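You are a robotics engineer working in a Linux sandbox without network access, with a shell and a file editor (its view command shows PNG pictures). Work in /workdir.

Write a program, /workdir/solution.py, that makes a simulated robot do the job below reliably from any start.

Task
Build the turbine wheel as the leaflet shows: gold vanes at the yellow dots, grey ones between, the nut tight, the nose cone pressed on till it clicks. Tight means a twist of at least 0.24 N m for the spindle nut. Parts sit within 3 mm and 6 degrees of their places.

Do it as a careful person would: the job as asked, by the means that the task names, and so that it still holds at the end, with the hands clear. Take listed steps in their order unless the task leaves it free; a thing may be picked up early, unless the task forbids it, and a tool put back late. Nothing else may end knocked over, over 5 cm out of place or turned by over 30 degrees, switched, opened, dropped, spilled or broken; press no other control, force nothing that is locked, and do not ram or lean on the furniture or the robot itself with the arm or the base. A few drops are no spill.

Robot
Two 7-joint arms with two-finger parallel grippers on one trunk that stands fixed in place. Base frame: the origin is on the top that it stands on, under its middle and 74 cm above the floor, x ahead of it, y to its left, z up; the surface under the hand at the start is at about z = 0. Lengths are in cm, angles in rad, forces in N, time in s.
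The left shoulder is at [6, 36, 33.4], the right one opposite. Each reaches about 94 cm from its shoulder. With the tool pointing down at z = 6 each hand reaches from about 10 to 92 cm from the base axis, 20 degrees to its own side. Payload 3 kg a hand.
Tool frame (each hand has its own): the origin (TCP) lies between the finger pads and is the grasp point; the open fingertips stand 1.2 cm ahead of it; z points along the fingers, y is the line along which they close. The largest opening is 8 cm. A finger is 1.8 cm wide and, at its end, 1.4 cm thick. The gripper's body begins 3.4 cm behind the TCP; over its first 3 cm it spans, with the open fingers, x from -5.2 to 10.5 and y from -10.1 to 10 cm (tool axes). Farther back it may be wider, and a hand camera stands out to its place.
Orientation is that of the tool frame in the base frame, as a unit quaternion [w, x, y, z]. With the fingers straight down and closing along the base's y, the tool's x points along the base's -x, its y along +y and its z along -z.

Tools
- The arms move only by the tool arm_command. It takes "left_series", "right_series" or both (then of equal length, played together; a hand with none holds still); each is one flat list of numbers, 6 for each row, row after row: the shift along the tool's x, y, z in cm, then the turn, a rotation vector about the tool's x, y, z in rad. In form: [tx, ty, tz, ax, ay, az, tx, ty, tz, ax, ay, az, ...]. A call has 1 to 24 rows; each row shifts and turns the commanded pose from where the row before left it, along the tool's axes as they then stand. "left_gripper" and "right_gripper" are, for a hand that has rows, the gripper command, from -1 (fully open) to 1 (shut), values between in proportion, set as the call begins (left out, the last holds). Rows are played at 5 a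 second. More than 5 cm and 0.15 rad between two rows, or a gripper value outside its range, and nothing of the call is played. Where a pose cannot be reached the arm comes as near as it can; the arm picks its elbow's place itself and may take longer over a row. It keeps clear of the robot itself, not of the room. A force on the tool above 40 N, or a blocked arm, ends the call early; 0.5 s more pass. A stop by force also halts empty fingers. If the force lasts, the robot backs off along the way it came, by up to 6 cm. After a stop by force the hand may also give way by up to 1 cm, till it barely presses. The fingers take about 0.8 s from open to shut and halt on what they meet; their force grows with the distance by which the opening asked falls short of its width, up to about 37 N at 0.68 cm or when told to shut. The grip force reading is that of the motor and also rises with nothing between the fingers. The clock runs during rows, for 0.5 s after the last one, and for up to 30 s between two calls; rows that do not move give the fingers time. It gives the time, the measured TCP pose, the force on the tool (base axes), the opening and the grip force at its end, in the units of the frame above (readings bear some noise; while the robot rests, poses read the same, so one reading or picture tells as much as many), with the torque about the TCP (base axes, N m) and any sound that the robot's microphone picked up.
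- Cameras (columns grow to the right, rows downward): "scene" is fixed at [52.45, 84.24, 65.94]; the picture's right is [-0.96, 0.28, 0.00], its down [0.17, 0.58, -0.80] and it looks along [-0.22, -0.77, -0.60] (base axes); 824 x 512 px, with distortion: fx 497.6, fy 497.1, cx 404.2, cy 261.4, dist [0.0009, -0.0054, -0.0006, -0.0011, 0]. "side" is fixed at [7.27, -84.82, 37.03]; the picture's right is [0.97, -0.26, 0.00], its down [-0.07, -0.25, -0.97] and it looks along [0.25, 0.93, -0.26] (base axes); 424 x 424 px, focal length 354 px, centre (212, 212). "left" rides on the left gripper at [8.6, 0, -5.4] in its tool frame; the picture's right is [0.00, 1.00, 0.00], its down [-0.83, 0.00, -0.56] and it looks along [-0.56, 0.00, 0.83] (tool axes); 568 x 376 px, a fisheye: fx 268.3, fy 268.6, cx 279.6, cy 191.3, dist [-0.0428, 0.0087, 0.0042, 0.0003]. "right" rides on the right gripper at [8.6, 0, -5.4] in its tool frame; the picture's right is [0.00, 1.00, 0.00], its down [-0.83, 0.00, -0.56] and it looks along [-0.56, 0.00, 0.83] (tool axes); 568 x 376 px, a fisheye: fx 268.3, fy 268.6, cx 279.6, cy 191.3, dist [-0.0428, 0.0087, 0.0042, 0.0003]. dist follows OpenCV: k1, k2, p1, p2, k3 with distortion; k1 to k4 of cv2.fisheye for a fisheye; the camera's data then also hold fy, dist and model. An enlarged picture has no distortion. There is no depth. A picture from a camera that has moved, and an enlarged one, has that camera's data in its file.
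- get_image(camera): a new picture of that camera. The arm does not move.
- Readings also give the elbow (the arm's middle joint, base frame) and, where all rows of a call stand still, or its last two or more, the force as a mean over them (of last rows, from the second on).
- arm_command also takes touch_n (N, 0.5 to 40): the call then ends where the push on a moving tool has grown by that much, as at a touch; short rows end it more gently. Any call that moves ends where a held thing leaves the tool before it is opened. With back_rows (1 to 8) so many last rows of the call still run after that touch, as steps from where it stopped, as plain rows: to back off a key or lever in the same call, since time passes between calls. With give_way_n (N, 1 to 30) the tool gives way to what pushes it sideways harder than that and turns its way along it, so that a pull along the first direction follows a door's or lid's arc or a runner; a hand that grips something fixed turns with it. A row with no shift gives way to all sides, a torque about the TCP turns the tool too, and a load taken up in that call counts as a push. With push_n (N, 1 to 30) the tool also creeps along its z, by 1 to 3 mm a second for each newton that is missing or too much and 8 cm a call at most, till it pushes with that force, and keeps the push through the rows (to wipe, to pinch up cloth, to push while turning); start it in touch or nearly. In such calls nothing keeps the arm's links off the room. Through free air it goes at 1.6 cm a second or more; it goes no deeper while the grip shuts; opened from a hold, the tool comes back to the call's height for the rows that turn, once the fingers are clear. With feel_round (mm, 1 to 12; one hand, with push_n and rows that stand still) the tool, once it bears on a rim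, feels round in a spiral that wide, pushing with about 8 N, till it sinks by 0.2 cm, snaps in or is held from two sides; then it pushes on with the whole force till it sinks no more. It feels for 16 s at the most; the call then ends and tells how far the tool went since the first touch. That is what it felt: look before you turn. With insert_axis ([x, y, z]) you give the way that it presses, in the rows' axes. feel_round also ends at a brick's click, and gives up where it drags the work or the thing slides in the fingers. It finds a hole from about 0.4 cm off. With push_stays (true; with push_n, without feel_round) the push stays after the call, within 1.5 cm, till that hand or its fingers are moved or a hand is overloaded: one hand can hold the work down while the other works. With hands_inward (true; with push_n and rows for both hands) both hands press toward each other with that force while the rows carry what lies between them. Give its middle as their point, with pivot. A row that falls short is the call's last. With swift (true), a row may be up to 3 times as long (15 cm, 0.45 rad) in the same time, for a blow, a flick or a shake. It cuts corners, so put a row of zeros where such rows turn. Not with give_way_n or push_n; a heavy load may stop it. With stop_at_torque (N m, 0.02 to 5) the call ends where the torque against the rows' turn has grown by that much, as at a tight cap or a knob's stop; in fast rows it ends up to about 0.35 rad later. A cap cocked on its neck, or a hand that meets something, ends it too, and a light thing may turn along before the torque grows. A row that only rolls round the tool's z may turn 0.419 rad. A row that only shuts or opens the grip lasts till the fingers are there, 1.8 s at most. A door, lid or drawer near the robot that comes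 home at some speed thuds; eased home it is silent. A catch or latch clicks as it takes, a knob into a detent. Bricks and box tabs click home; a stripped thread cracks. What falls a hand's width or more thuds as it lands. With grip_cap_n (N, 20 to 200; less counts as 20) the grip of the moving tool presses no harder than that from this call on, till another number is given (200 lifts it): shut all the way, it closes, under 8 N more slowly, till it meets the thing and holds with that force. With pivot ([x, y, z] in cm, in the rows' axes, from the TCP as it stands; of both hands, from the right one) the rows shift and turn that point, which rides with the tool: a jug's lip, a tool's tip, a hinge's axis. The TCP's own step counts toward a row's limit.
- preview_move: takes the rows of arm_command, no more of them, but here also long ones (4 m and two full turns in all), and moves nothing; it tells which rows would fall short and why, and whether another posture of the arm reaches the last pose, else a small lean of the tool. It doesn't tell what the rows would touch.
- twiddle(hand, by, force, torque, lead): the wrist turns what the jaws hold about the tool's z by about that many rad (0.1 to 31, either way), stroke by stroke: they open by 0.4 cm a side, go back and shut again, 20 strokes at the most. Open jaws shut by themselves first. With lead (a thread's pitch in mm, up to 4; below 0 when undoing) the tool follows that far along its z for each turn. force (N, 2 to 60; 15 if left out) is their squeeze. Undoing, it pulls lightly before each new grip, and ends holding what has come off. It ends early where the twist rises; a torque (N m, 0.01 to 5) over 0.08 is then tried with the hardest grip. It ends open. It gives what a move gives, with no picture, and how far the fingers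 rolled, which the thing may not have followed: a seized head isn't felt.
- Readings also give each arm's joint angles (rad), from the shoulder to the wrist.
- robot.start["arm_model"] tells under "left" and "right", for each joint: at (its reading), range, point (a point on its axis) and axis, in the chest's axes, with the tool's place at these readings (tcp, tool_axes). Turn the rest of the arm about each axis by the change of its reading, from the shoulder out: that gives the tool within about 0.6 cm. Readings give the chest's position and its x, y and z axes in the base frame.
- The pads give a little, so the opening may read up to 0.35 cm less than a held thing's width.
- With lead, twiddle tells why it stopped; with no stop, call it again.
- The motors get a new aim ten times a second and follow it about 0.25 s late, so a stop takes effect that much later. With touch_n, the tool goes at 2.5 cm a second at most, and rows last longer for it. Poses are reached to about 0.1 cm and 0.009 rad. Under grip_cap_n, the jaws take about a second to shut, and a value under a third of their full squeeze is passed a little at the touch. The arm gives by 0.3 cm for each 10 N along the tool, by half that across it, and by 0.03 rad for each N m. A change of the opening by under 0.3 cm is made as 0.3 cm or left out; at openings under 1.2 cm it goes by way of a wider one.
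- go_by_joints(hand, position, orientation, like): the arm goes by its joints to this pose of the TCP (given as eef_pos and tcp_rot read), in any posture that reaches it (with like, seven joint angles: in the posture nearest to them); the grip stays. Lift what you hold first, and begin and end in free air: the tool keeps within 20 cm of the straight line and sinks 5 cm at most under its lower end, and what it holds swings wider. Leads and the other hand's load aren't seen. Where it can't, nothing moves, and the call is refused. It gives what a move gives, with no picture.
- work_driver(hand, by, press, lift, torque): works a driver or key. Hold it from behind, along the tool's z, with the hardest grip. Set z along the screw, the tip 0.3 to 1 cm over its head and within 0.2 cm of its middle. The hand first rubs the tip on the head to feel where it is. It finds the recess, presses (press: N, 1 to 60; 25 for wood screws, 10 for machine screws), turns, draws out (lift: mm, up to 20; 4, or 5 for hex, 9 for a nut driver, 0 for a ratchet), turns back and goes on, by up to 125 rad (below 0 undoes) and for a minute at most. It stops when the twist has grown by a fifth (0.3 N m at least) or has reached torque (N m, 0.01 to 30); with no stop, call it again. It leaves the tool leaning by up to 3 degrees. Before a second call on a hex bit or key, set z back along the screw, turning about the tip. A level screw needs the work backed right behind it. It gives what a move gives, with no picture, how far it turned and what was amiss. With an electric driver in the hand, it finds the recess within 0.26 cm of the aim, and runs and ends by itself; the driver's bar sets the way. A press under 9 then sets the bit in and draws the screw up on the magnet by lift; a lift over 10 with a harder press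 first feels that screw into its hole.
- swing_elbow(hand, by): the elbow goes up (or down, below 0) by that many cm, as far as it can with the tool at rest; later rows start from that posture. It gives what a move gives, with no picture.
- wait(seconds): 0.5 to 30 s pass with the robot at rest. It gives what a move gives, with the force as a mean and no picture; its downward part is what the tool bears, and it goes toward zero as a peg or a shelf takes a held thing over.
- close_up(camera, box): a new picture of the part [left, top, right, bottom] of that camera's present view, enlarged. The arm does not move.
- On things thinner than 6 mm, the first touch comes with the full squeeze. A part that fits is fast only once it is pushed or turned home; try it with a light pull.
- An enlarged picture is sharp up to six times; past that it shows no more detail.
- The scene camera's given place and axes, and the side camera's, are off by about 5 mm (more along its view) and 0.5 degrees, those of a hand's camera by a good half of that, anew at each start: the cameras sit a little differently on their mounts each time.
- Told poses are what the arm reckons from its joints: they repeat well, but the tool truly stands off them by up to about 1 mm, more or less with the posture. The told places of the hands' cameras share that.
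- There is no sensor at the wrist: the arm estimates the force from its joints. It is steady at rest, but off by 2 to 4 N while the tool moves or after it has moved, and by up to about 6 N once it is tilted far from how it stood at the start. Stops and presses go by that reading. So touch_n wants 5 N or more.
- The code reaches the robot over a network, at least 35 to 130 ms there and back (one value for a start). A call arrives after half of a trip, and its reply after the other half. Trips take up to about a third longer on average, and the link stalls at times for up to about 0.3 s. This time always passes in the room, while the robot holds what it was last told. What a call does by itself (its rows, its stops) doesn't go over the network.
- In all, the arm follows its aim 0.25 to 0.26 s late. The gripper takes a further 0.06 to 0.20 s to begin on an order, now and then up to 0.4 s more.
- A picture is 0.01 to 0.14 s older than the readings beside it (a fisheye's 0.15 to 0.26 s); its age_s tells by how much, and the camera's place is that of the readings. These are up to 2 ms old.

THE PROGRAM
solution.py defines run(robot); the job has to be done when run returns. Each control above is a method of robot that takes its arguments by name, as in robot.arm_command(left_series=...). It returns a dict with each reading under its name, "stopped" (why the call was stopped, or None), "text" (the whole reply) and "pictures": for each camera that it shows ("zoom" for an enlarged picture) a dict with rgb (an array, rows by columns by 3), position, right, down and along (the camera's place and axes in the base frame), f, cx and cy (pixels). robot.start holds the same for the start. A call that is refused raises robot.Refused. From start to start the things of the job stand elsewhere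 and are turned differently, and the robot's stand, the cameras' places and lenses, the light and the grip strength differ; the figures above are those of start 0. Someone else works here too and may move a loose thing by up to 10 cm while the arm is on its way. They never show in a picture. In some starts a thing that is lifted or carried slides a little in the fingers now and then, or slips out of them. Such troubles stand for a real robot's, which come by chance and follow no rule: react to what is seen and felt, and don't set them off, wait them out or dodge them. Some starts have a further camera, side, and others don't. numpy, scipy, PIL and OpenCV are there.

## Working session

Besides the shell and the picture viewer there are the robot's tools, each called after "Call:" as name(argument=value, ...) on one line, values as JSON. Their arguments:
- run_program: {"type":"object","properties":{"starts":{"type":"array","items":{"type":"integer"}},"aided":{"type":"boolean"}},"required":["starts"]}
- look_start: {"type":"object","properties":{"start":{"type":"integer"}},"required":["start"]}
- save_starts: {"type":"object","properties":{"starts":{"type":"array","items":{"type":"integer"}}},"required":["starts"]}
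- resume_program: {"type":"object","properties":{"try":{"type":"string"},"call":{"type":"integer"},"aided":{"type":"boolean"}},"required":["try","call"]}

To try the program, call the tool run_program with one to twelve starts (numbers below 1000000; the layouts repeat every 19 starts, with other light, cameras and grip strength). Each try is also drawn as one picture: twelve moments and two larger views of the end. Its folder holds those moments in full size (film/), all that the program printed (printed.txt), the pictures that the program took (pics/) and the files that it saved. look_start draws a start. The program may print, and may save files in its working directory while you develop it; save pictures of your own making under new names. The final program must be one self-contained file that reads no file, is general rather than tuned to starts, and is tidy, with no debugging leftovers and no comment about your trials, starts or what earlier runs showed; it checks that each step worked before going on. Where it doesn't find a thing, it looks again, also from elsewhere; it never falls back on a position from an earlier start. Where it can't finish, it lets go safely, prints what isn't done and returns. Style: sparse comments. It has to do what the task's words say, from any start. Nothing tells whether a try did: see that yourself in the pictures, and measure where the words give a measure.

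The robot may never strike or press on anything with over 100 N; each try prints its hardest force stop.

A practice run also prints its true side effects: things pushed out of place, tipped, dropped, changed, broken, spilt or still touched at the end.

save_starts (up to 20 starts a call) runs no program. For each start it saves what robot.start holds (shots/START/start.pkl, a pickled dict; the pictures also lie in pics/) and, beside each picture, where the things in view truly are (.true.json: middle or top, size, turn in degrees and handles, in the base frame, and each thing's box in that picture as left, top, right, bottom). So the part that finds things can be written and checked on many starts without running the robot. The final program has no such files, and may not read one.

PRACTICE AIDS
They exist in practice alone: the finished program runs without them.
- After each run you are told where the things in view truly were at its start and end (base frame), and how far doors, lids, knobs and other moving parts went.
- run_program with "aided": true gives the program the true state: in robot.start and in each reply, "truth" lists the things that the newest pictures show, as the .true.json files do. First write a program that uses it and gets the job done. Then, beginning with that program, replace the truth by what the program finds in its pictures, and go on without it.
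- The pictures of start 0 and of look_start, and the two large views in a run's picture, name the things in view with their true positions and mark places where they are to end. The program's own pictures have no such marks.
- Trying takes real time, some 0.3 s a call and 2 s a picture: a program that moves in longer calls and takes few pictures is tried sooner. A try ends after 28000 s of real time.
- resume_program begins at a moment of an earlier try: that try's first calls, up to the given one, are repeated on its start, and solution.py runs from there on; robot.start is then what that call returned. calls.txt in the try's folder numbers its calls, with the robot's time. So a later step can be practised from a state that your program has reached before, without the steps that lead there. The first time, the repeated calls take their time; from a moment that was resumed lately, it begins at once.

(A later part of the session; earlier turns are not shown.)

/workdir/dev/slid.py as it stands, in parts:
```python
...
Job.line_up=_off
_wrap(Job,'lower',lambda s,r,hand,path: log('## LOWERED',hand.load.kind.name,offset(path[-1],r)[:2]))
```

Call:
run_program(starts=[108,110,121,96,93,100,104,105], aided=false)

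```text
start 108: the program ran to its end; ended at 2401 s after 1397 calls; force stops 0; side effects: tw blade was dropped, not set down; tw disc was dropped, not set down; tw blade was dropped, not set down; picture: runs/056_start108/film.png
truly, at the start (base frame, cm): brass sleeve middle [39.7, 12.7, 0.8], turned -29.0 degrees; turbine disc middle [52.7, 37.5, 2.1], turned 115.0 degrees; gold turbine vane middle [10.9, 17.9, 1.1], turned 115.0 degrees; grey turbine vane middle [24.9, 15.9, 1.1], turned 112.0 degrees; gold turbine vane middle [25.0, 27.5, 1.1], turned 76.0 degrees; grey turbine vane middle [36.6, 23.3, 1.1], turned 80.0 degrees; gold turbine vane middle [31.9, 31.5, 1.1], turned 111.0 degrees; grey turbine vane middle [19.8, 34.6, 1.1], turned 92.0 degrees; gold turbine vane middle [15.0, -3.9, 1.1], turned -179.0 degrees; grey turbine vane middle [22.3, -11.0, 1.1], turned -55.0 degrees; gold turbine vane middle [39.3, -7.7, 1.1], turned -127.0 degrees; grey turbine vane middle [24.8, -24.7, 1.1], turned -87.0 degrees; gold turbine vane middle [14.4, -15.8, 1.1], turned 179.0 degrees; grey turbine vane middle [30.9, -19.3, 1.1], turned -112.0 degrees; cover plate middle [44.7, -32.6, 1.0], turned -98.0 degrees; thick washer middle [21.7, 2.4, 0.5], turned 38.0 degrees
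truly, at the end (base frame, cm): brass sleeve middle [32.5, 5.0, 4.8], turned -51.0 degrees; turbine disc middle [32.5, 5.0, 7.6], turned 150.0 degrees; gold turbine vane middle [26.5, 1.6, 6.9], turned -150.0 degrees; grey turbine vane middle [35.9, -1.0, 6.9], turned -60.0 degrees; gold turbine vane middle [26.6, 8.4, 6.9], turned 150.0 degrees; grey turbine vane middle [36.0, 10.9, 6.9], turned 59.0 degrees; gold turbine vane middle [32.4, -1.8, 6.9], turned -90.0 degrees; grey turbine vane middle [25.7, 5.0, 6.9], turned 180.0 degrees; gold turbine vane middle [38.4, 8.3, 6.9], turned 30.0 degrees; grey turbine vane middle [39.3, 4.9, 6.9], turned 0.0 degrees; gold turbine vane middle [38.3, 1.5, 6.9], turned -30.0 degrees; grey turbine vane middle [29.1, 10.9, 6.9], turned 120.0 degrees; gold turbine vane middle [32.5, 11.9, 6.9], turned 90.0 degrees; grey turbine vane middle [29.0, -0.9, 6.9], turned -120.0 degrees; cover plate middle [32.5, 5.0, 9.0], turned -38.0 degrees; thick washer middle [32.4, 5.0, 10.4], turned 10.0 degrees
Trying again: the washer slipped out of the fingers.
Trying again: the gold vane slipped out of the fingers.
Trying again: the sleeve slipped out of the fingers.
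Trying again: the sleeve slipped out of the fingers.
Trying again: the disc slipped out of the fingers.
Trying again: the disc slipped out of the fingers.
Trying again: the disc needs another grip.
Trying again: the gold vane slipped out of the fingers.
Trying again: the gold vane slipped out of the fingers.
Trying again: the gold vane needs another grip.
Trying again: the gold vane slipped out of the fingers.
Trying again: the gold vane needs another grip.
Trying again: stopped (left hand): the held thing left the tool; the commanded pose is now the measured one.
Trying again: the gold vane slipped out of the fingers.
Trying again: the gold vane slipped out of the fingers.
Trying again: the gold vane slipped out of the fingers.
Trying again: stopped (left hand): the held thing left the tool; the commanded pose is now the measured one.
Trying again: the grey vane slipped out of the fingers.
Trying again: the grey vane needs another grip.
Trying again: the grey vane needs another grip.
Trying again: the grey vane slipped out of the fingers.
Trying again: the grey vane needs another grip.
Trying again: the grey vane needs another grip.
Trying again: the grey vane needs another grip.
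Trying again: the grey vane needs another grip.
Trying again: the grey vane needs another grip.
Trying again: the grey vane needs another grip.
Trying again: the grey vane is not where it was.
Trying again: the grey vane is not where it was.
Trying again: the grey vane needs another grip.
Trying again: the grey vane needs another grip.
Trying again: the grey vane needs another grip.
Trying again: the grey vane needs another grip.
Trying again: the grey vane is not where it was.
Trying again: the grey vane needs another grip.
Trying again: the nut slipped out of the fingers.
Trying again: the nose cone caught on the way in.
The turbine wheel is built.

start 110: the program ran to its end; ended at 1730 s after 1119 calls; force stops 0; side effects: none; picture: runs/056_start110/film.png
truly, at the start (base frame, cm): brass sleeve middle [8.5, 59.3, 0.8], turned -27.0 degrees; turbine disc middle [43.7, 51.2, 2.1], turned 6.0 degrees; gold turbine vane middle [19.3, 34.8, 1.1], turned 104.0 degrees; grey turbine vane middle [26.8, 38.8, 1.1], turned 101.0 degrees; gold turbine vane middle [27.6, 49.5, 1.1], turned 86.0 degrees; grey turbine vane middle [34.7, 36.7, 1.1], turned 106.0 degrees; gold turbine vane middle [33.0, 48.4, 1.1], turned 114.0 degrees; grey turbine vane middle [11.5, 46.0, 1.1], turned 100.0 degrees; gold turbine vane middle [18.5, 16.6, 1.1], turned -81.0 degrees; grey turbine vane middle [10.1, 14.2, 1.1], turned -60.0 degrees; gold turbine vane middle [26.7, 6.9, 1.1], turned -58.0 degrees; grey turbine vane middle [15.5, 4.2, 1.1], turned -90.0 degrees; gold turbine vane middle [7.5, 5.2, 1.1], turned -76.0 degrees; grey turbine vane middle [25.0, -3.2, 1.1], turned -117.0 degrees; cover plate middle [43.0, 5.3, 1.0], turned 154.0 degrees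; thick washer middle [39.6, -13.6, 0.5], turned -160.0 degrees
truly, at the end (base frame, cm): brass sleeve middle [32.5, 25.0, 4.8], turned 122.0 degrees; turbine disc middle [32.5, 25.0, 7.6], turned -90.0 degrees; gold turbine vane middle [26.6, 21.6, 6.9], turned -150.0 degrees; grey turbine vane middle [29.1, 30.9, 6.9], turned 120.0 degrees; gold turbine vane middle [38.4, 28.4, 6.9], turned 30.0 degrees; grey turbine vane middle [39.3, 25.0, 6.9], turned 0.0 degrees; gold turbine vane middle [32.5, 31.8, 6.9], turned 90.0 degrees; grey turbine vane middle [25.7, 25.0, 6.9], turned -180.0 degrees; gold turbine vane middle [32.5, 18.2, 6.9], turned -90.0 degrees; grey turbine vane middle [35.9, 19.1, 6.9], turned -60.0 degrees; gold turbine vane middle [38.4, 21.6, 6.9], turned -30.0 degrees; grey turbine vane middle [35.9, 30.9, 6.9], turned 60.0 degrees; gold turbine vane middle [26.6, 28.4, 6.9], turned 150.0 degrees; grey turbine vane middle [29.1, 19.1, 6.9], turned -120.0 degrees; cover plate middle [32.5, 24.9, 9.0], turned -168.0 degrees; thick washer middle [32.4, 25.0, 10.4], turned -132.0 degrees
Trying again: the disc slipped out of the fingers.
Trying again: the disc slipped out of the fingers.
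Trying again: the gold vane slipped out of the fingers.
Trying again: the grey vane slipped out of the fingers.
Trying again: the grey vane needs another grip.
Trying again: the grey vane needs another grip.
Trying again: the cover plate slipped out of the fingers.
Trying again: the nut slipped out of the fingers.
Trying again: the nut slipped out of the fingers.
Trying again: the nut slipped out of the fingers.
Trying again: the nut slipped out of the fingers.
Trying again: the nut slipped out of the fingers.
The turbine wheel is built.

start 121: the program ran to its end; ended at 1651 s after 1050 calls; force stops 1, the hardest at 40 N; side effects: none; picture: runs/056_start121/film.png
truly, at the start (base frame, cm): brass sleeve middle [8.5, 11.2, 0.8], turned 64.0 degrees; turbine disc middle [46.8, 32.9, 2.1], turned 13.0 degrees; gold turbine vane middle [11.6, 18.8, 1.1], turned 96.0 degrees; grey turbine vane middle [16.1, 12.7, 1.1], turned 89.0 degrees; gold turbine vane middle [19.6, 26.8, 1.1], turned 74.0 degrees; grey turbine vane middle [23.7, 12.9, 1.1], turned 60.0 degrees; gold turbine vane middle [30.8, 24.0, 1.1], turned 74.0 degrees; grey turbine vane middle [3.4, 22.9, 1.1], turned 132.0 degrees; gold turbine vane middle [21.9, -11.0, 1.1], turned -76.0 degrees; grey turbine vane middle [10.6, -15.1, 1.1], turned -73.0 degrees; gold turbine vane middle [39.5, -16.4, 1.1], turned -71.0 degrees; grey turbine vane middle [21.1, -24.9, 1.1], turned -89.0 degrees; gold turbine vane middle [4.3, -13.0, 1.1], turned -71.0 degrees; grey turbine vane middle [32.1, -13.6, 1.1], turned -55.0 degrees; cover plate middle [12.1, -1.2, 1.0], turned 170.0 degrees; thick washer middle [23.6, -42.2, 0.5], turned 122.0 degrees
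truly, at the end (base frame, cm): turbine disc middle [27.5, 0.0, 7.6], turned 28.0 degrees; gold turbine vane middle [27.3, -6.8, 6.9], turned -92.0 degrees; grey turbine vane middle [31.1, 5.8, 6.9], turned 58.0 degrees; gold turbine vane middle [27.7, 6.8, 6.9], turned 88.0 degrees; grey turbine vane middle [34.3, -0.2, 6.9], turned -2.0 degrees; gold turbine vane middle [33.3, -3.6, 6.9], turned -32.0 degrees; grey turbine vane middle [20.6, 0.2, 6.9], turned 178.0 degrees; gold turbine vane middle [21.7, 3.6, 6.9], turned 149.0 degrees; grey turbine vane middle [23.9, -5.8, 6.9], turned -122.0 degrees; gold turbine vane middle [33.5, 3.2, 6.9], turned 29.0 degrees; grey turbine vane middle [24.3, 6.1, 6.9], turned 118.0 degrees; gold turbine vane middle [21.5, -3.2, 6.9], turned -152.0 degrees; grey turbine vane middle [30.7, -6.0, 6.9], turned -61.0 degrees; cover plate middle [27.4, 0.0, 9.0], turned 80.0 degrees; thick washer middle [27.5, -0.1, 10.4], turned 126.0 degrees; spindle nut middle [27.5, 0.0, 11.6], turned 153.0 degrees
Trying again: the cover plate slipped out of the fingers.
Trying again: the gold vane slipped out of the fingers.
Trying again: the gold vane slipped out of the fingers.
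Trying again: the gold vane slipped out of the fingers.
Trying again: the grey vane slipped out of the fingers.
Trying again: the cover plate slipped out of the fingers.
Trying again: the washer slipped out of the fingers.
Trying again: the nose cone caught on the way in.
The turbine wheel is built.

start 96: the program ran to its end; ended at 1613 s after 1037 calls; force stops 0; side effects: tw blade was dropped, not set down; tw blade was dropped, not set down; tw blade was dropped, not set down; tw blade was dropped, not set down; tw blade was dropped, not set down; tw blade was dropped, not set down; picture: runs/056_start96/film.png
truly, at the start (base frame, cm): brass sleeve middle [22.4, 7.9, 0.8], turned -9.0 degrees; turbine disc middle [48.9, 16.4, 2.1], turned -81.0 degrees; gold turbine vane middle [19.3, 15.8, 1.1], turned 61.0 degrees; grey turbine vane middle [28.6, 10.3, 1.1], turned 121.0 degrees; gold turbine vane middle [31.1, 27.0, 1.1], turned 98.0 degrees; grey turbine vane middle [37.6, 14.5, 1.1], turned -31.0 degrees; gold turbine vane middle [37.1, 26.6, 1.1], turned -82.0 degrees; grey turbine vane middle [20.3, 28.1, 1.1], turned 124.0 degrees; gold turbine vane middle [31.8, -12.7, 1.1], turned -104.0 degrees; grey turbine vane middle [21.3, -3.5, 1.1], turned -119.0 degrees; gold turbine vane middle [37.2, -12.6, 1.1], turned -77.0 degrees; grey turbine vane middle [22.4, -13.2, 1.1], turned -84.0 degrees; gold turbine vane middle [14.4, -13.7, 1.1], turned -94.0 degrees; grey turbine vane middle [39.4, -21.5, 1.1], turned -97.0 degrees; cover plate middle [49.2, -16.5, 1.0], turned 10.0 degrees; thick washer middle [17.8, -21.4, 0.5], turned -20.0 degrees
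truly, at the end (base frame, cm): brass sleeve middle [37.5, 0.0, 4.8], turned -9.0 degrees; turbine disc middle [37.5, 0.0, 7.6], turned -91.0 degrees; gold turbine vane middle [37.4, -6.8, 6.9], turned -91.0 degrees; grey turbine vane middle [41.1, 5.9, 6.9], turned 59.0 degrees; gold turbine vane middle [31.7, 3.5, 6.9], turned 149.0 degrees; grey turbine vane middle [40.8, -6.0, 6.9], turned -61.0 degrees; gold turbine vane middle [43.4, -3.5, 6.9], turned -31.0 degrees; grey turbine vane middle [34.2, 5.9, 6.9], turned 119.0 degrees; gold turbine vane middle [37.6, 6.8, 6.9], turned 89.0 degrees; grey turbine vane middle [30.7, 0.1, 6.9], turned 179.0 degrees; gold turbine vane middle [43.5, 3.3, 6.9], turned 29.0 degrees; grey turbine vane middle [34.0, -5.9, 6.9], turned -121.0 degrees; gold turbine vane middle [31.6, -3.3, 6.9], turned -151.0 degrees; grey turbine vane middle [44.4, -0.1, 6.9], turned -1.0 degrees; cover plate middle [37.5, 0.0, 9.0], turned 8.0 degrees; thick washer middle [37.4, 0.0, 10.4], turned 9.0 degrees
Trying again: the gold vane slipped out of the fingers.
Trying again: the gold vane slipped out of the fingers.
Trying again: the gold vane slipped out of the fingers.
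Trying again: the gold vane slipped out of the fingers.
Trying again: the gold vane slipped out of the fingers.
Trying again: the gold vane slipped out of the fingers.
Trying again: the gold vane slipped out of the fingers.
Trying again: the gold vane needs another grip.
Trying again: the grey vane slipped out of the fingers.
Trying again: the grey vane needs another grip.
Trying again: the grey vane slipped out of the fingers.
Trying again: the grey vane slipped out of the fingers.
Trying again: the grey vane slipped out of the fingers.
Trying again: the grey vane is not where it was.
Trying again: the grey vane slipped out of the fingers.
Trying again: stopped (right hand): the held thing left the tool; the commanded pose is now the measured one.
Trying again: the grey vane slipped out of the fingers.
Trying again: the nut slipped out of the fingers.
Trying again: the nut slipped out of the fingers.
Trying again: the nose cone slipped out of the fingers.
The turbine wheel is built.

start 93: the program ran to its end; ended at 1251 s after 842 calls; force stops 0; side effects: tw blade was dropped, not set down; tw blade was dropped, not set down; tw blade was dropped, not set down; tw cover was dropped, not set down; tw blade was dropped, not set down; tw washer was dropped, not set down; picture: runs/056_start93/film.png
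truly, at the start (base frame, cm): brass sleeve middle [11.1, 24.4, 0.8], turned 64.0 degrees; turbine disc middle [48.5, 22.9, 2.1], turned 65.0 degrees; gold turbine vane middle [23.7, 11.2, 1.1], turned 148.0 degrees; grey turbine vane middle [32.3, 16.0, 1.1], turned 83.0 degrees; gold turbine vane middle [31.4, 25.2, 1.1], turned -172.0 degrees; grey turbine vane middle [44.1, 10.2, 1.1], turned 116.0 degrees; gold turbine vane middle [37.4, 25.5, 1.1], turned 88.0 degrees; grey turbine vane middle [18.4, 24.2, 1.1], turned 95.0 degrees; gold turbine vane middle [20.3, -13.8, 1.1], turned -95.0 degrees; grey turbine vane middle [28.5, -7.6, 1.1], turned -52.0 degrees; gold turbine vane middle [33.7, -16.7, 1.1], turned -55.0 degrees; grey turbine vane middle [30.3, -25.8, 1.1], turned -62.0 degrees; gold turbine vane middle [16.0, -23.7, 1.1], turned -125.0 degrees; grey turbine vane middle [39.5, -28.0, 1.1], turned -116.0 degrees; cover plate middle [48.8, -11.0, 1.0], turned -22.0 degrees; thick washer middle [12.4, -15.2, 0.5], turned 51.0 degrees
truly, at the end (base frame, cm): brass sleeve middle [37.5, 0.0, 4.8], turned 3.0 degrees; turbine disc middle [37.5, 0.0, 7.6], turned 29.0 degrees; gold turbine vane middle [31.6, 3.6, 6.9], turned 148.0 degrees; grey turbine vane middle [41.0, 5.8, 6.9], turned 59.0 degrees; gold turbine vane middle [37.3, -6.8, 6.9], turned -91.0 degrees; grey turbine vane middle [44.3, -0.2, 6.9], turned -1.0 degrees; gold turbine vane middle [43.5, 3.3, 6.9], turned 28.0 degrees; grey turbine vane middle [34.2, 6.0, 6.9], turned 119.0 degrees; gold turbine vane middle [31.5, -3.3, 6.9], turned -151.0 degrees; grey turbine vane middle [40.7, -6.0, 6.9], turned -61.0 degrees; gold turbine vane middle [43.3, -3.6, 6.9], turned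 -31.0 degrees; grey turbine vane middle [30.6, 0.2, 6.9], turned 179.0 degrees; gold turbine vane middle [37.6, 6.8, 6.9], turned 89.0 degrees; grey turbine vane middle [33.9, -5.9, 6.9], turned -121.0 degrees; cover plate middle [37.5, 0.0, 9.0], turned 34.0 degrees; thick washer middle [37.5, 0.0, 10.4], turned 81.0 degrees
Trying again: the gold vane slipped out of the fingers.
Trying again: the gold vane needs another grip.
Trying again: the gold vane slipped out of the fingers.
Trying again: the gold vane slipped out of the fingers.
Trying again: the gold vane slipped out of the fingers.
Trying again: the gold vane needs another grip.
Trying again: the grey vane slipped out of the fingers.
Trying again: the cover plate slipped out of the fingers.
Trying again: the cover plate slipped out of the fingers.
Trying again: the washer slipped out of the fingers.
The turbine wheel is built.

start 100: the program ran to its end; ended at 1529 s after 977 calls; force stops 0; side effects: tw sleeve was dropped, not set down; tw blade was dropped, not set down; tw blade was dropped, not set down; tw blade was dropped, not set down; picture: runs/056_start100/film.png
truly, at the start (base frame, cm): brass sleeve middle [13.0, 21.9, 0.8], turned 103.0 degrees; turbine disc middle [48.1, 43.7, 2.1], turned 15.0 degrees; gold turbine vane middle [21.4, 24.1, 1.1], turned 113.0 degrees; grey turbine vane middle [19.2, 10.5, 1.1], turned -149.0 degrees; gold turbine vane middle [43.8, 28.9, 1.1], turned -90.0 degrees; grey turbine vane middle [50.4, 23.9, 1.1], turned 75.0 degrees; gold turbine vane middle [31.2, 24.0, 1.1], turned 105.0 degrees; grey turbine vane middle [37.2, 41.3, 1.1], turned 93.0 degrees; gold turbine vane middle [19.2, 2.7, 1.1], turned -120.0 degrees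; grey turbine vane middle [27.6, -5.2, 1.1], turned -98.0 degrees; gold turbine vane middle [36.3, -6.0, 1.1], turned -116.0 degrees; grey turbine vane middle [18.6, -10.6, 1.1], turned 2.0 degrees; gold turbine vane middle [25.0, -20.7, 1.1], turned -76.0 degrees; grey turbine vane middle [34.6, -15.1, 1.1], turned -71.0 degrees; cover plate middle [48.6, -3.3, 1.0], turned -153.0 degrees; thick washer middle [52.1, -16.1, 0.5], turned 43.0 degrees
truly, at the end (base frame, cm): brass sleeve middle [37.5, 10.0, 4.8], turned -58.0 degrees; turbine disc middle [37.5, 10.0, 7.6], turned -30.0 degrees; gold turbine vane middle [43.4, 13.4, 6.9], turned 30.0 degrees; grey turbine vane middle [40.9, 15.9, 6.9], turned 60.0 degrees; gold turbine vane middle [31.6, 6.6, 6.9], turned -150.0 degrees; grey turbine vane middle [30.6, 10.0, 6.9], turned 180.0 degrees; gold turbine vane middle [31.6, 13.4, 6.9], turned 150.0 degrees; grey turbine vane middle [34.1, 15.9, 6.9], turned 120.0 degrees; gold turbine vane middle [37.5, 16.8, 6.9], turned 90.0 degrees; grey turbine vane middle [34.0, 4.1, 6.9], turned -120.0 degrees; gold turbine vane middle [37.5, 3.2, 6.9], turned -90.0 degrees; grey turbine vane middle [44.3, 10.0, 6.9], turned 0.0 degrees; gold turbine vane middle [43.4, 6.6, 6.9], turned -30.0 degrees; grey turbine vane middle [40.9, 4.1, 6.9], turned -61.0 degrees; cover plate middle [37.5, 10.0, 9.0], turned -124.0 degrees; thick washer middle [37.5, 9.9, 10.4], turned 71.0 degrees
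Trying again: the sleeve slipped out of the fingers.
Trying again: the gold vane slipped out of the fingers.
Trying again: the sleeve slipped out of the fingers.
Trying again: the sleeve slipped out of the fingers.
Trying again: the disc slipped out of the fingers.
Trying again: the disc needs another grip.
Trying again: the gold vane slipped out of the fingers.
Trying again: the gold vane slipped out of the fingers.
Trying again: the gold vane slipped out of the fingers.
Trying again: the grey vane slipped out of the fingers.
Trying again: the grey vane slipped out of the fingers.
The turbine wheel is built.

start 104: the program ran to its end; ended at 1718 s after 1115 calls; force stops 0; side effects: tw blade was dropped, not set down; tw blade was dropped, not set down; tw blade was dropped, not set down; tw blade was dropped, not set down; tw blade was dropped, not set down; picture: runs/056_start104/film.png
truly, at the start (base frame, cm): brass sleeve middle [45.3, 20.1, 0.8], turned -145.0 degrees; turbine disc middle [48.1, 3.7, 2.1], turned 169.0 degrees; gold turbine vane middle [27.0, -0.8, 1.1], turned 61.0 degrees; grey turbine vane middle [26.5, 9.6, 1.1], turned 103.0 degrees; gold turbine vane middle [20.2, 6.8, 1.1], turned 106.0 degrees; grey turbine vane middle [36.9, 11.1, 1.1], turned 98.0 degrees; gold turbine vane middle [35.9, 19.0, 1.1], turned 67.0 degrees; grey turbine vane middle [22.6, 17.1, 1.1], turned 89.0 degrees; gold turbine vane middle [29.9, -14.4, 1.1], turned -77.0 degrees; grey turbine vane middle [18.9, -17.5, 1.1], turned -109.0 degrees; gold turbine vane middle [35.6, -19.5, 1.1], turned -72.0 degrees; grey turbine vane middle [29.6, -28.4, 1.1], turned -95.0 degrees; gold turbine vane middle [31.9, -37.5, 1.1], turned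 -87.0 degrees; grey turbine vane middle [35.2, -29.6, 1.1], turned -60.0 degrees; cover plate middle [48.4, -21.3, 1.0], turned 148.0 degrees; thick washer middle [19.6, -44.6, 0.5], turned 152.0 degrees
truly, at the end (base frame, cm): brass sleeve middle [37.5, -5.0, 4.8], turned 180.0 degrees; turbine disc middle [37.5, -5.0, 7.6], turned 150.0 degrees; gold turbine vane middle [31.6, -8.4, 6.9], turned -150.0 degrees; grey turbine vane middle [34.1, -10.9, 6.9], turned -120.0 degrees; gold turbine vane middle [37.5, -11.8, 6.9], turned -89.0 degrees; grey turbine vane middle [40.9, 1.0, 6.9], turned 60.0 degrees; gold turbine vane middle [43.4, -1.5, 6.9], turned 30.0 degrees; grey turbine vane middle [44.3, -5.0, 6.9], turned 0.0 degrees; gold turbine vane middle [31.6, -1.6, 6.9], turned 150.0 degrees; grey turbine vane middle [34.1, 0.9, 6.9], turned 120.0 degrees; gold turbine vane middle [43.4, -8.4, 6.9], turned -30.0 degrees; grey turbine vane middle [30.6, -5.0, 6.9], turned -180.0 degrees; gold turbine vane middle [37.5, 1.8, 6.9], turned 90.0 degrees; grey turbine vane middle [40.9, -10.9, 6.9], turned -60.0 degrees; cover plate middle [37.5, -5.0, 9.0], turned 178.0 degrees; thick washer middle [37.5, -5.0, 10.4], turned 151.0 degrees
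Trying again: the gold vane slipped out of the fingers.
Trying again: the gold vane slipped out of the fingers.
Trying again: the gold vane slipped out of the fingers.
Trying again: the gold vane slipped out of the fingers.
Trying again: the gold vane slipped out of the fingers.
Trying again: the gold vane slipped out of the fingers.
Trying again: the grey vane slipped out of the fingers.
Trying again: the grey vane slipped out of the fingers.
Trying again: the grey vane slipped out of the fingers.
Trying again: the grey vane slipped out of the fingers.
Trying again: the grey vane slipped out of the fingers.
Trying again: the grey vane needs another grip.
Trying again: the grey vane needs another grip.
Trying again: the grey vane needs another grip.
Trying again: the grey vane is not where it was.
Trying again: the grey vane is not where it was.
Trying again: the grey vane needs another grip.
Trying again: the grey vane needs another grip.
The turbine wheel is built.

start 105: the program ran to its end; ended at 1679 s after 1055 calls; force stops 0; side effects: tw blade was dropped, not set down; tw blade was dropped, not set down; tw washer was dropped, not set down; tw blade was dropped, not set down; picture: runs/056_start105/film.png
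truly, at the start (base frame, cm): brass sleeve middle [9.9, 17.8, 0.8], turned -12.0 degrees; turbine disc middle [49.8, 28.0, 2.1], turned 175.0 degrees; gold turbine vane middle [13.9, 10.2, 1.1], turned 68.0 degrees; grey turbine vane middle [23.6, 8.0, 1.1], turned 77.0 degrees; gold turbine vane middle [30.0, 17.2, 1.1], turned 124.0 degrees; grey turbine vane middle [38.8, 13.4, 1.1], turned 158.0 degrees; gold turbine vane middle [39.3, 29.8, 1.1], turned 73.0 degrees; grey turbine vane middle [22.2, 20.6, 1.1], turned 121.0 degrees; gold turbine vane middle [30.5, -14.3, 1.1], turned -58.0 degrees; grey turbine vane middle [24.0, -15.7, 1.1], turned -110.0 degrees; gold turbine vane middle [37.2, -11.0, 1.1], turned -103.0 degrees; grey turbine vane middle [38.5, -19.4, 1.1], turned -103.0 degrees; gold turbine vane middle [30.7, -25.1, 1.1], turned -92.0 degrees; grey turbine vane middle [43.2, -30.3, 1.1], turned 157.0 degrees; cover plate middle [11.0, -17.0, 1.0], turned -54.0 degrees; thick washer middle [23.4, -1.4, 0.5], turned -21.0 degrees
truly, at the end (base frame, cm): brass sleeve middle [37.5, 0.0, 4.8], turned -41.0 degrees; turbine disc middle [37.5, 0.0, 7.6], turned 29.0 degrees; gold turbine vane middle [43.5, 3.3, 6.9], turned 29.0 degrees; grey turbine vane middle [44.3, -0.1, 6.9], turned -1.0 degrees; gold turbine vane middle [31.7, 3.6, 6.9], turned 148.0 degrees; grey turbine vane middle [30.6, 0.2, 6.9], turned 179.0 degrees; gold turbine vane middle [43.3, -3.5, 6.9], turned -31.0 degrees; grey turbine vane middle [33.9, -5.9, 6.9], turned -121.0 degrees; gold turbine vane middle [31.5, -3.3, 6.9], turned -151.0 degrees; grey turbine vane middle [40.8, -6.0, 6.9], turned -62.0 degrees; gold turbine vane middle [37.4, -6.8, 6.9],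 turned -91.0 degrees; grey turbine vane middle [34.2, 6.0, 6.9], turned 119.0 degrees; gold turbine vane middle [37.7, 6.8, 6.9], turned 89.0 degrees; grey turbine vane middle [41.0, 5.9, 6.9], turned 59.0 degrees; cover plate middle [37.5, 0.0, 9.0], turned 5.0 degrees; thick washer middle [37.5, 0.0, 10.4], turned 38.0 degrees
Trying again: the grey vane slipped out of the fingers.
Trying again: the washer slipped out of the fingers.
Trying again: the gold vane needs another grip.
Trying again: the gold vane slipped out of the fingers.
Trying again: the washer slipped out of the fingers.
Trying again: the washer slipped out of the fingers.
Trying again: the gold vane slipped out of the fingers.
Trying again: the gold vane slipped out of the fingers.
Trying again: the gold vane slipped out of the fingers.
Trying again: the gold vane slipped out of the fingers.
Trying again: the gold vane slipped out of the fingers.
Trying again: the gold vane needs another grip.
Trying again: the gold vane slipped out of the fingers.
Trying again: the gold vane needs another grip.
Trying again: the gold vane slipped out of the fingers.
Trying again: the grey vane was missed by the fingers.
Trying again: the grey vane slipped out of the fingers.
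Trying again: the grey vane slipped out of the fingers.
Trying again: the nut slipped out of the fingers.
The turbine wheel is built.
```

```bash
cd /workdir; for d in runs/056_*; do echo $(basename $d) drops $(grep -c "## DROPPED [^n]\|## DROPPED n[uo][ts]" $d/trace.txt) slid $(grep -c SLID $d/trace.txt) lowered: $(grep LOWERED $d/trace.txt | grep -v "vane\|sleeve\|cover" | sed 's/## LOWERED//; s/  */ /g' | tr '\n' ' '); done; grep -h -A14 SLID runs/056_*/trace.txt | grep "touch_n" | cut -c1-130 | head -8; echo; grep -B3 "STOP" runs/056_start121/trace.txt | grep -B3 -i "40\b\|above" | grep -v view | cut -c1-220 | tail -4; python3 dev/rep.py 056 | grep "^056"
```

```text
056_start100 drops 10 slid 0 lowered: disc [0. 0.] washer [0. 0.12] nut [0. 0.] nose cone [-0.12 0. ]
056_start104 drops 10 slid 0 lowered: disc [0. 0.] washer [0. 0.] nut [0. 0.] nose cone [-0. -0.12]
056_start105 drops 10 slid 1 lowered: disc [-0.12 0. ] washer [0. 0.] nut [0. 0.] nose cone [0.12 0. ]
056_start108 drops 10 slid 1 lowered: disc [0. 0.] washer [0. 0.] nut [0. 0.] nose cone [0. 0.]
056_start110 drops 10 slid 0 lowered: disc [0. 0.] washer [0. 0.] nut [0. 0.] nose cone [0. 0.]
056_start121 drops 5 slid 2 lowered: disc [0. 0.] washer [0. 0.] nut [0. 0.] nose cone [ 0.12 -0. ]
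056_start93 drops 8 slid 0 lowered: disc [0.12 0. ] washer [0. 0.] nut [0. 0.] nose cone [0. 0.]
056_start96 drops 10 slid 1 lowered: disc [0. 0.] washer [0. 0.] nut [0. 0.] nose cone [0.12 0. ]
  t=1244 l arm_com {'touch_n': 8} -> [ 36.   -17.97   2.64] F[-0.2  1.3 -1.2] M-0.12 o=5.39 g=31.6 STOP stopped in row 11 (left ha
  t=1254 l arm_com {'touch_n': 8} -> [ 28.01 -13.99   4.79] F[-0.3 -0.8  1.4] M-0.03 o=5.39 g=32.3 STOP stopped in row 5 (left han
  t=596 r arm_com {'touch_n': 8} -> [34.79 22.78  2.65] F[-0.8 -1.2  1.6] M-0.07 o=2.24 g=37.0 STOP stopped in row 12 (right hand)
  t=604 r arm_com {'touch_n': 8} -> [42.78 25.38  2.66] F[-0.5 -0.4  1.7] M-0.11 o=2.24 g=37.4 STOP stopped in row 12 (right hand)
  t=1011 l arm_com {'touch_n': 8} -> [38.63 18.03  2.63] F[-1.4 -1.9  0.6] M0.05 o=2.24 g=37.0 STOP stopped in row 12 (left hand):
  t=1018 l arm_com {'touch_n': 8} -> [38.57 25.98  2.64] F[ 1.2 -3.  -1.1] M0.0 o=2.24 g=37.1 STOP stopped in row 11 (left hand): 
  t=102 r arm_com {'touch_n': 8} -> [ 48.02 -35.36   2.64] F[ 0.8 -0.3  0.1] M0.07 o=2.24 g=36.1 STOP stopped in row 12 (right han
  t=114 r arm_com {'touch_n': 8} -> [ 56.05 -32.61   2.63] F[0.7 0.4 0.4] M-0.03 o=2.24 g=35.9 STOP stopped in row 12 (right hand)

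  t=1547 l arm_com {'left_gripper': -0.08749999999999991} -> [27.51 -0.01 12.44] F[ 0.1 -2.3 -1.1] M0.01 o=4.33 g=0.1  
  t=1549 l arm_com {} -> [27.35 -0.05 12.28] F[ 0.1 -2.  -3.5] M0.02 o=4.33 g=0.1  
  t=1550 l arm_com {} -> [27.32 -0.04 12.26] F[-1.1 -2.7 -1.2] M-0.06 o=4.33 g=0.1  
  t=1551 l arm_com {'left_gripper': 1.0} -> [27.5  -0.03 12.28] F[ 0.  -2.1 -1. ] M0.01 o=3.54 g=36.8 STOP stopped in row 1 (left hand): the force on the tool passed its limit at 40 N (the readings are from after the sto
056_start100 t=1529 cpu=125 shifts=6 refused=4 twists [0.07, 0.18, 0.12, -0.01]
056_start104 t=1718 cpu=227 shifts=12 refused=0 twists [0.33, 0.38, 0.31, -0.01]
056_start105 t=1679 cpu=179 shifts=7 refused=0 twists [0.15, 0.14, 0.18, -0.01]
056_start108 t=2401 cpu=411 shifts=15 refused=2 twists [0.27, 0.28, 0.16, 0.02]
056_start110 t=1730 cpu=153 shifts=12 refused=6 twists [0.27, 0.27, 0.22, -0.02]
056_start121 t=1651 cpu=109 shifts=11 refused=5 twists [0.51, 0.54, 0.46, 0.0]
056_start93 t=1251 cpu=94 shifts=4 refused=0 twists [0.27, 0.22, 0.27, -0.01]
056_start96 t=1613 cpu=175 shifts=5 refused=0 twists [0.31, 0.24, 0.42, 0.01]
```

```bash
cd /workdir; for s in 108 104; do echo; grep "== take\|SETBACK\|== set_aside\| view" runs/056_start$s/trace.txt | awk '/view/{v=$2;next} {print v,$0}' | grep -B1 "grey vane needs\|grey vane is not" | grep -v "^--" | sed 's/array//; s/np.float64//g; s/cpu.*//; s/!! SETBACK the grey vane//' | paste - - | cut -c1-150 | tail -13; done
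```

```text
118 == take [('grey vane', 'left', ([ 24.349, -15.268]), 0.0, 2.6)] 	119  needs another grip
119 == take [('grey vane', 'left', ([ 24.301, -15.117]), 0.3, 5.55)] 	120  needs another grip
120 == take [('grey vane', 'left', ([ 24.219, -15.126]), 0.75, 5.53)] 	121  needs another grip
121 == take [('grey vane', 'left', ([ 24.382, -15.127]), 0.75, 5.53)] 	122  needs another grip
122 == take [('grey vane', 'left', ([ 24.376, -14.95 ]), 0.3, 2.6)] 	123  needs another grip
123 == take [('grey vane', 'left', ([ 24.197, -15.136]), 0.3, 5.55)] 	124  is not where it was
125 == take [('grey vane', 'left', ([ 24.466, -15.28 ]), 0.5, 5.58)] 	126  is not where it was
127 == take [('grey vane', 'left', ([ 24.437, -15.237]), 0.75, 5.58)] 	128  needs another grip
128 == take [('grey vane', 'left', ([ 24.759, -14.725]), 0.9, 2.6)] 	129  needs another grip
129 == take [('grey vane', 'left', ([ 24.399, -15.11 ]), 0.3, 5.6)] 	130  needs another grip
130 == take [('grey vane', 'right', ([ 24.258, -15.142]), 0.9, 5.55)] 	131  needs another grip
136 == take [('grey vane', 'left', ([23.412, 77.001]), 0.3, 5.55)] 	137  is not where it was
139 == take [('grey vane', 'left', ([ 36.139, -18.152]), 0.0, 2.15)] 	140  needs another grip

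83 == take [('grey vane', 'left', ([ 29.43 , -29.525]), 0.3, 2.6)] 	84  needs another grip
84 == take [('grey vane', 'left', ([ 28.382, -28.899]), 0.3, 5.54)] 	85  needs another grip
87 == take [('grey vane', 'right', ([39.933, 18.059]), 0.3, 5.57)] 	88  needs another grip
93 == take [('grey vane', 'right', ([ 28.464, -28.776]), 0.75, 2.18)] 	94  is not where it was
97 == take [('grey vane', 'right', ([48.536, 12.601]), 0.0, 5.5)] 	98  is not where it was
101 == take [('grey vane', 'right', ([48.57 , 12.593]), 0.3, 5.5)] 	102  needs another grip
104 == take [('grey vane', 'right', ([39.887, 18.06 ]), 0.75, 5.57)] 	105  needs another grip
```

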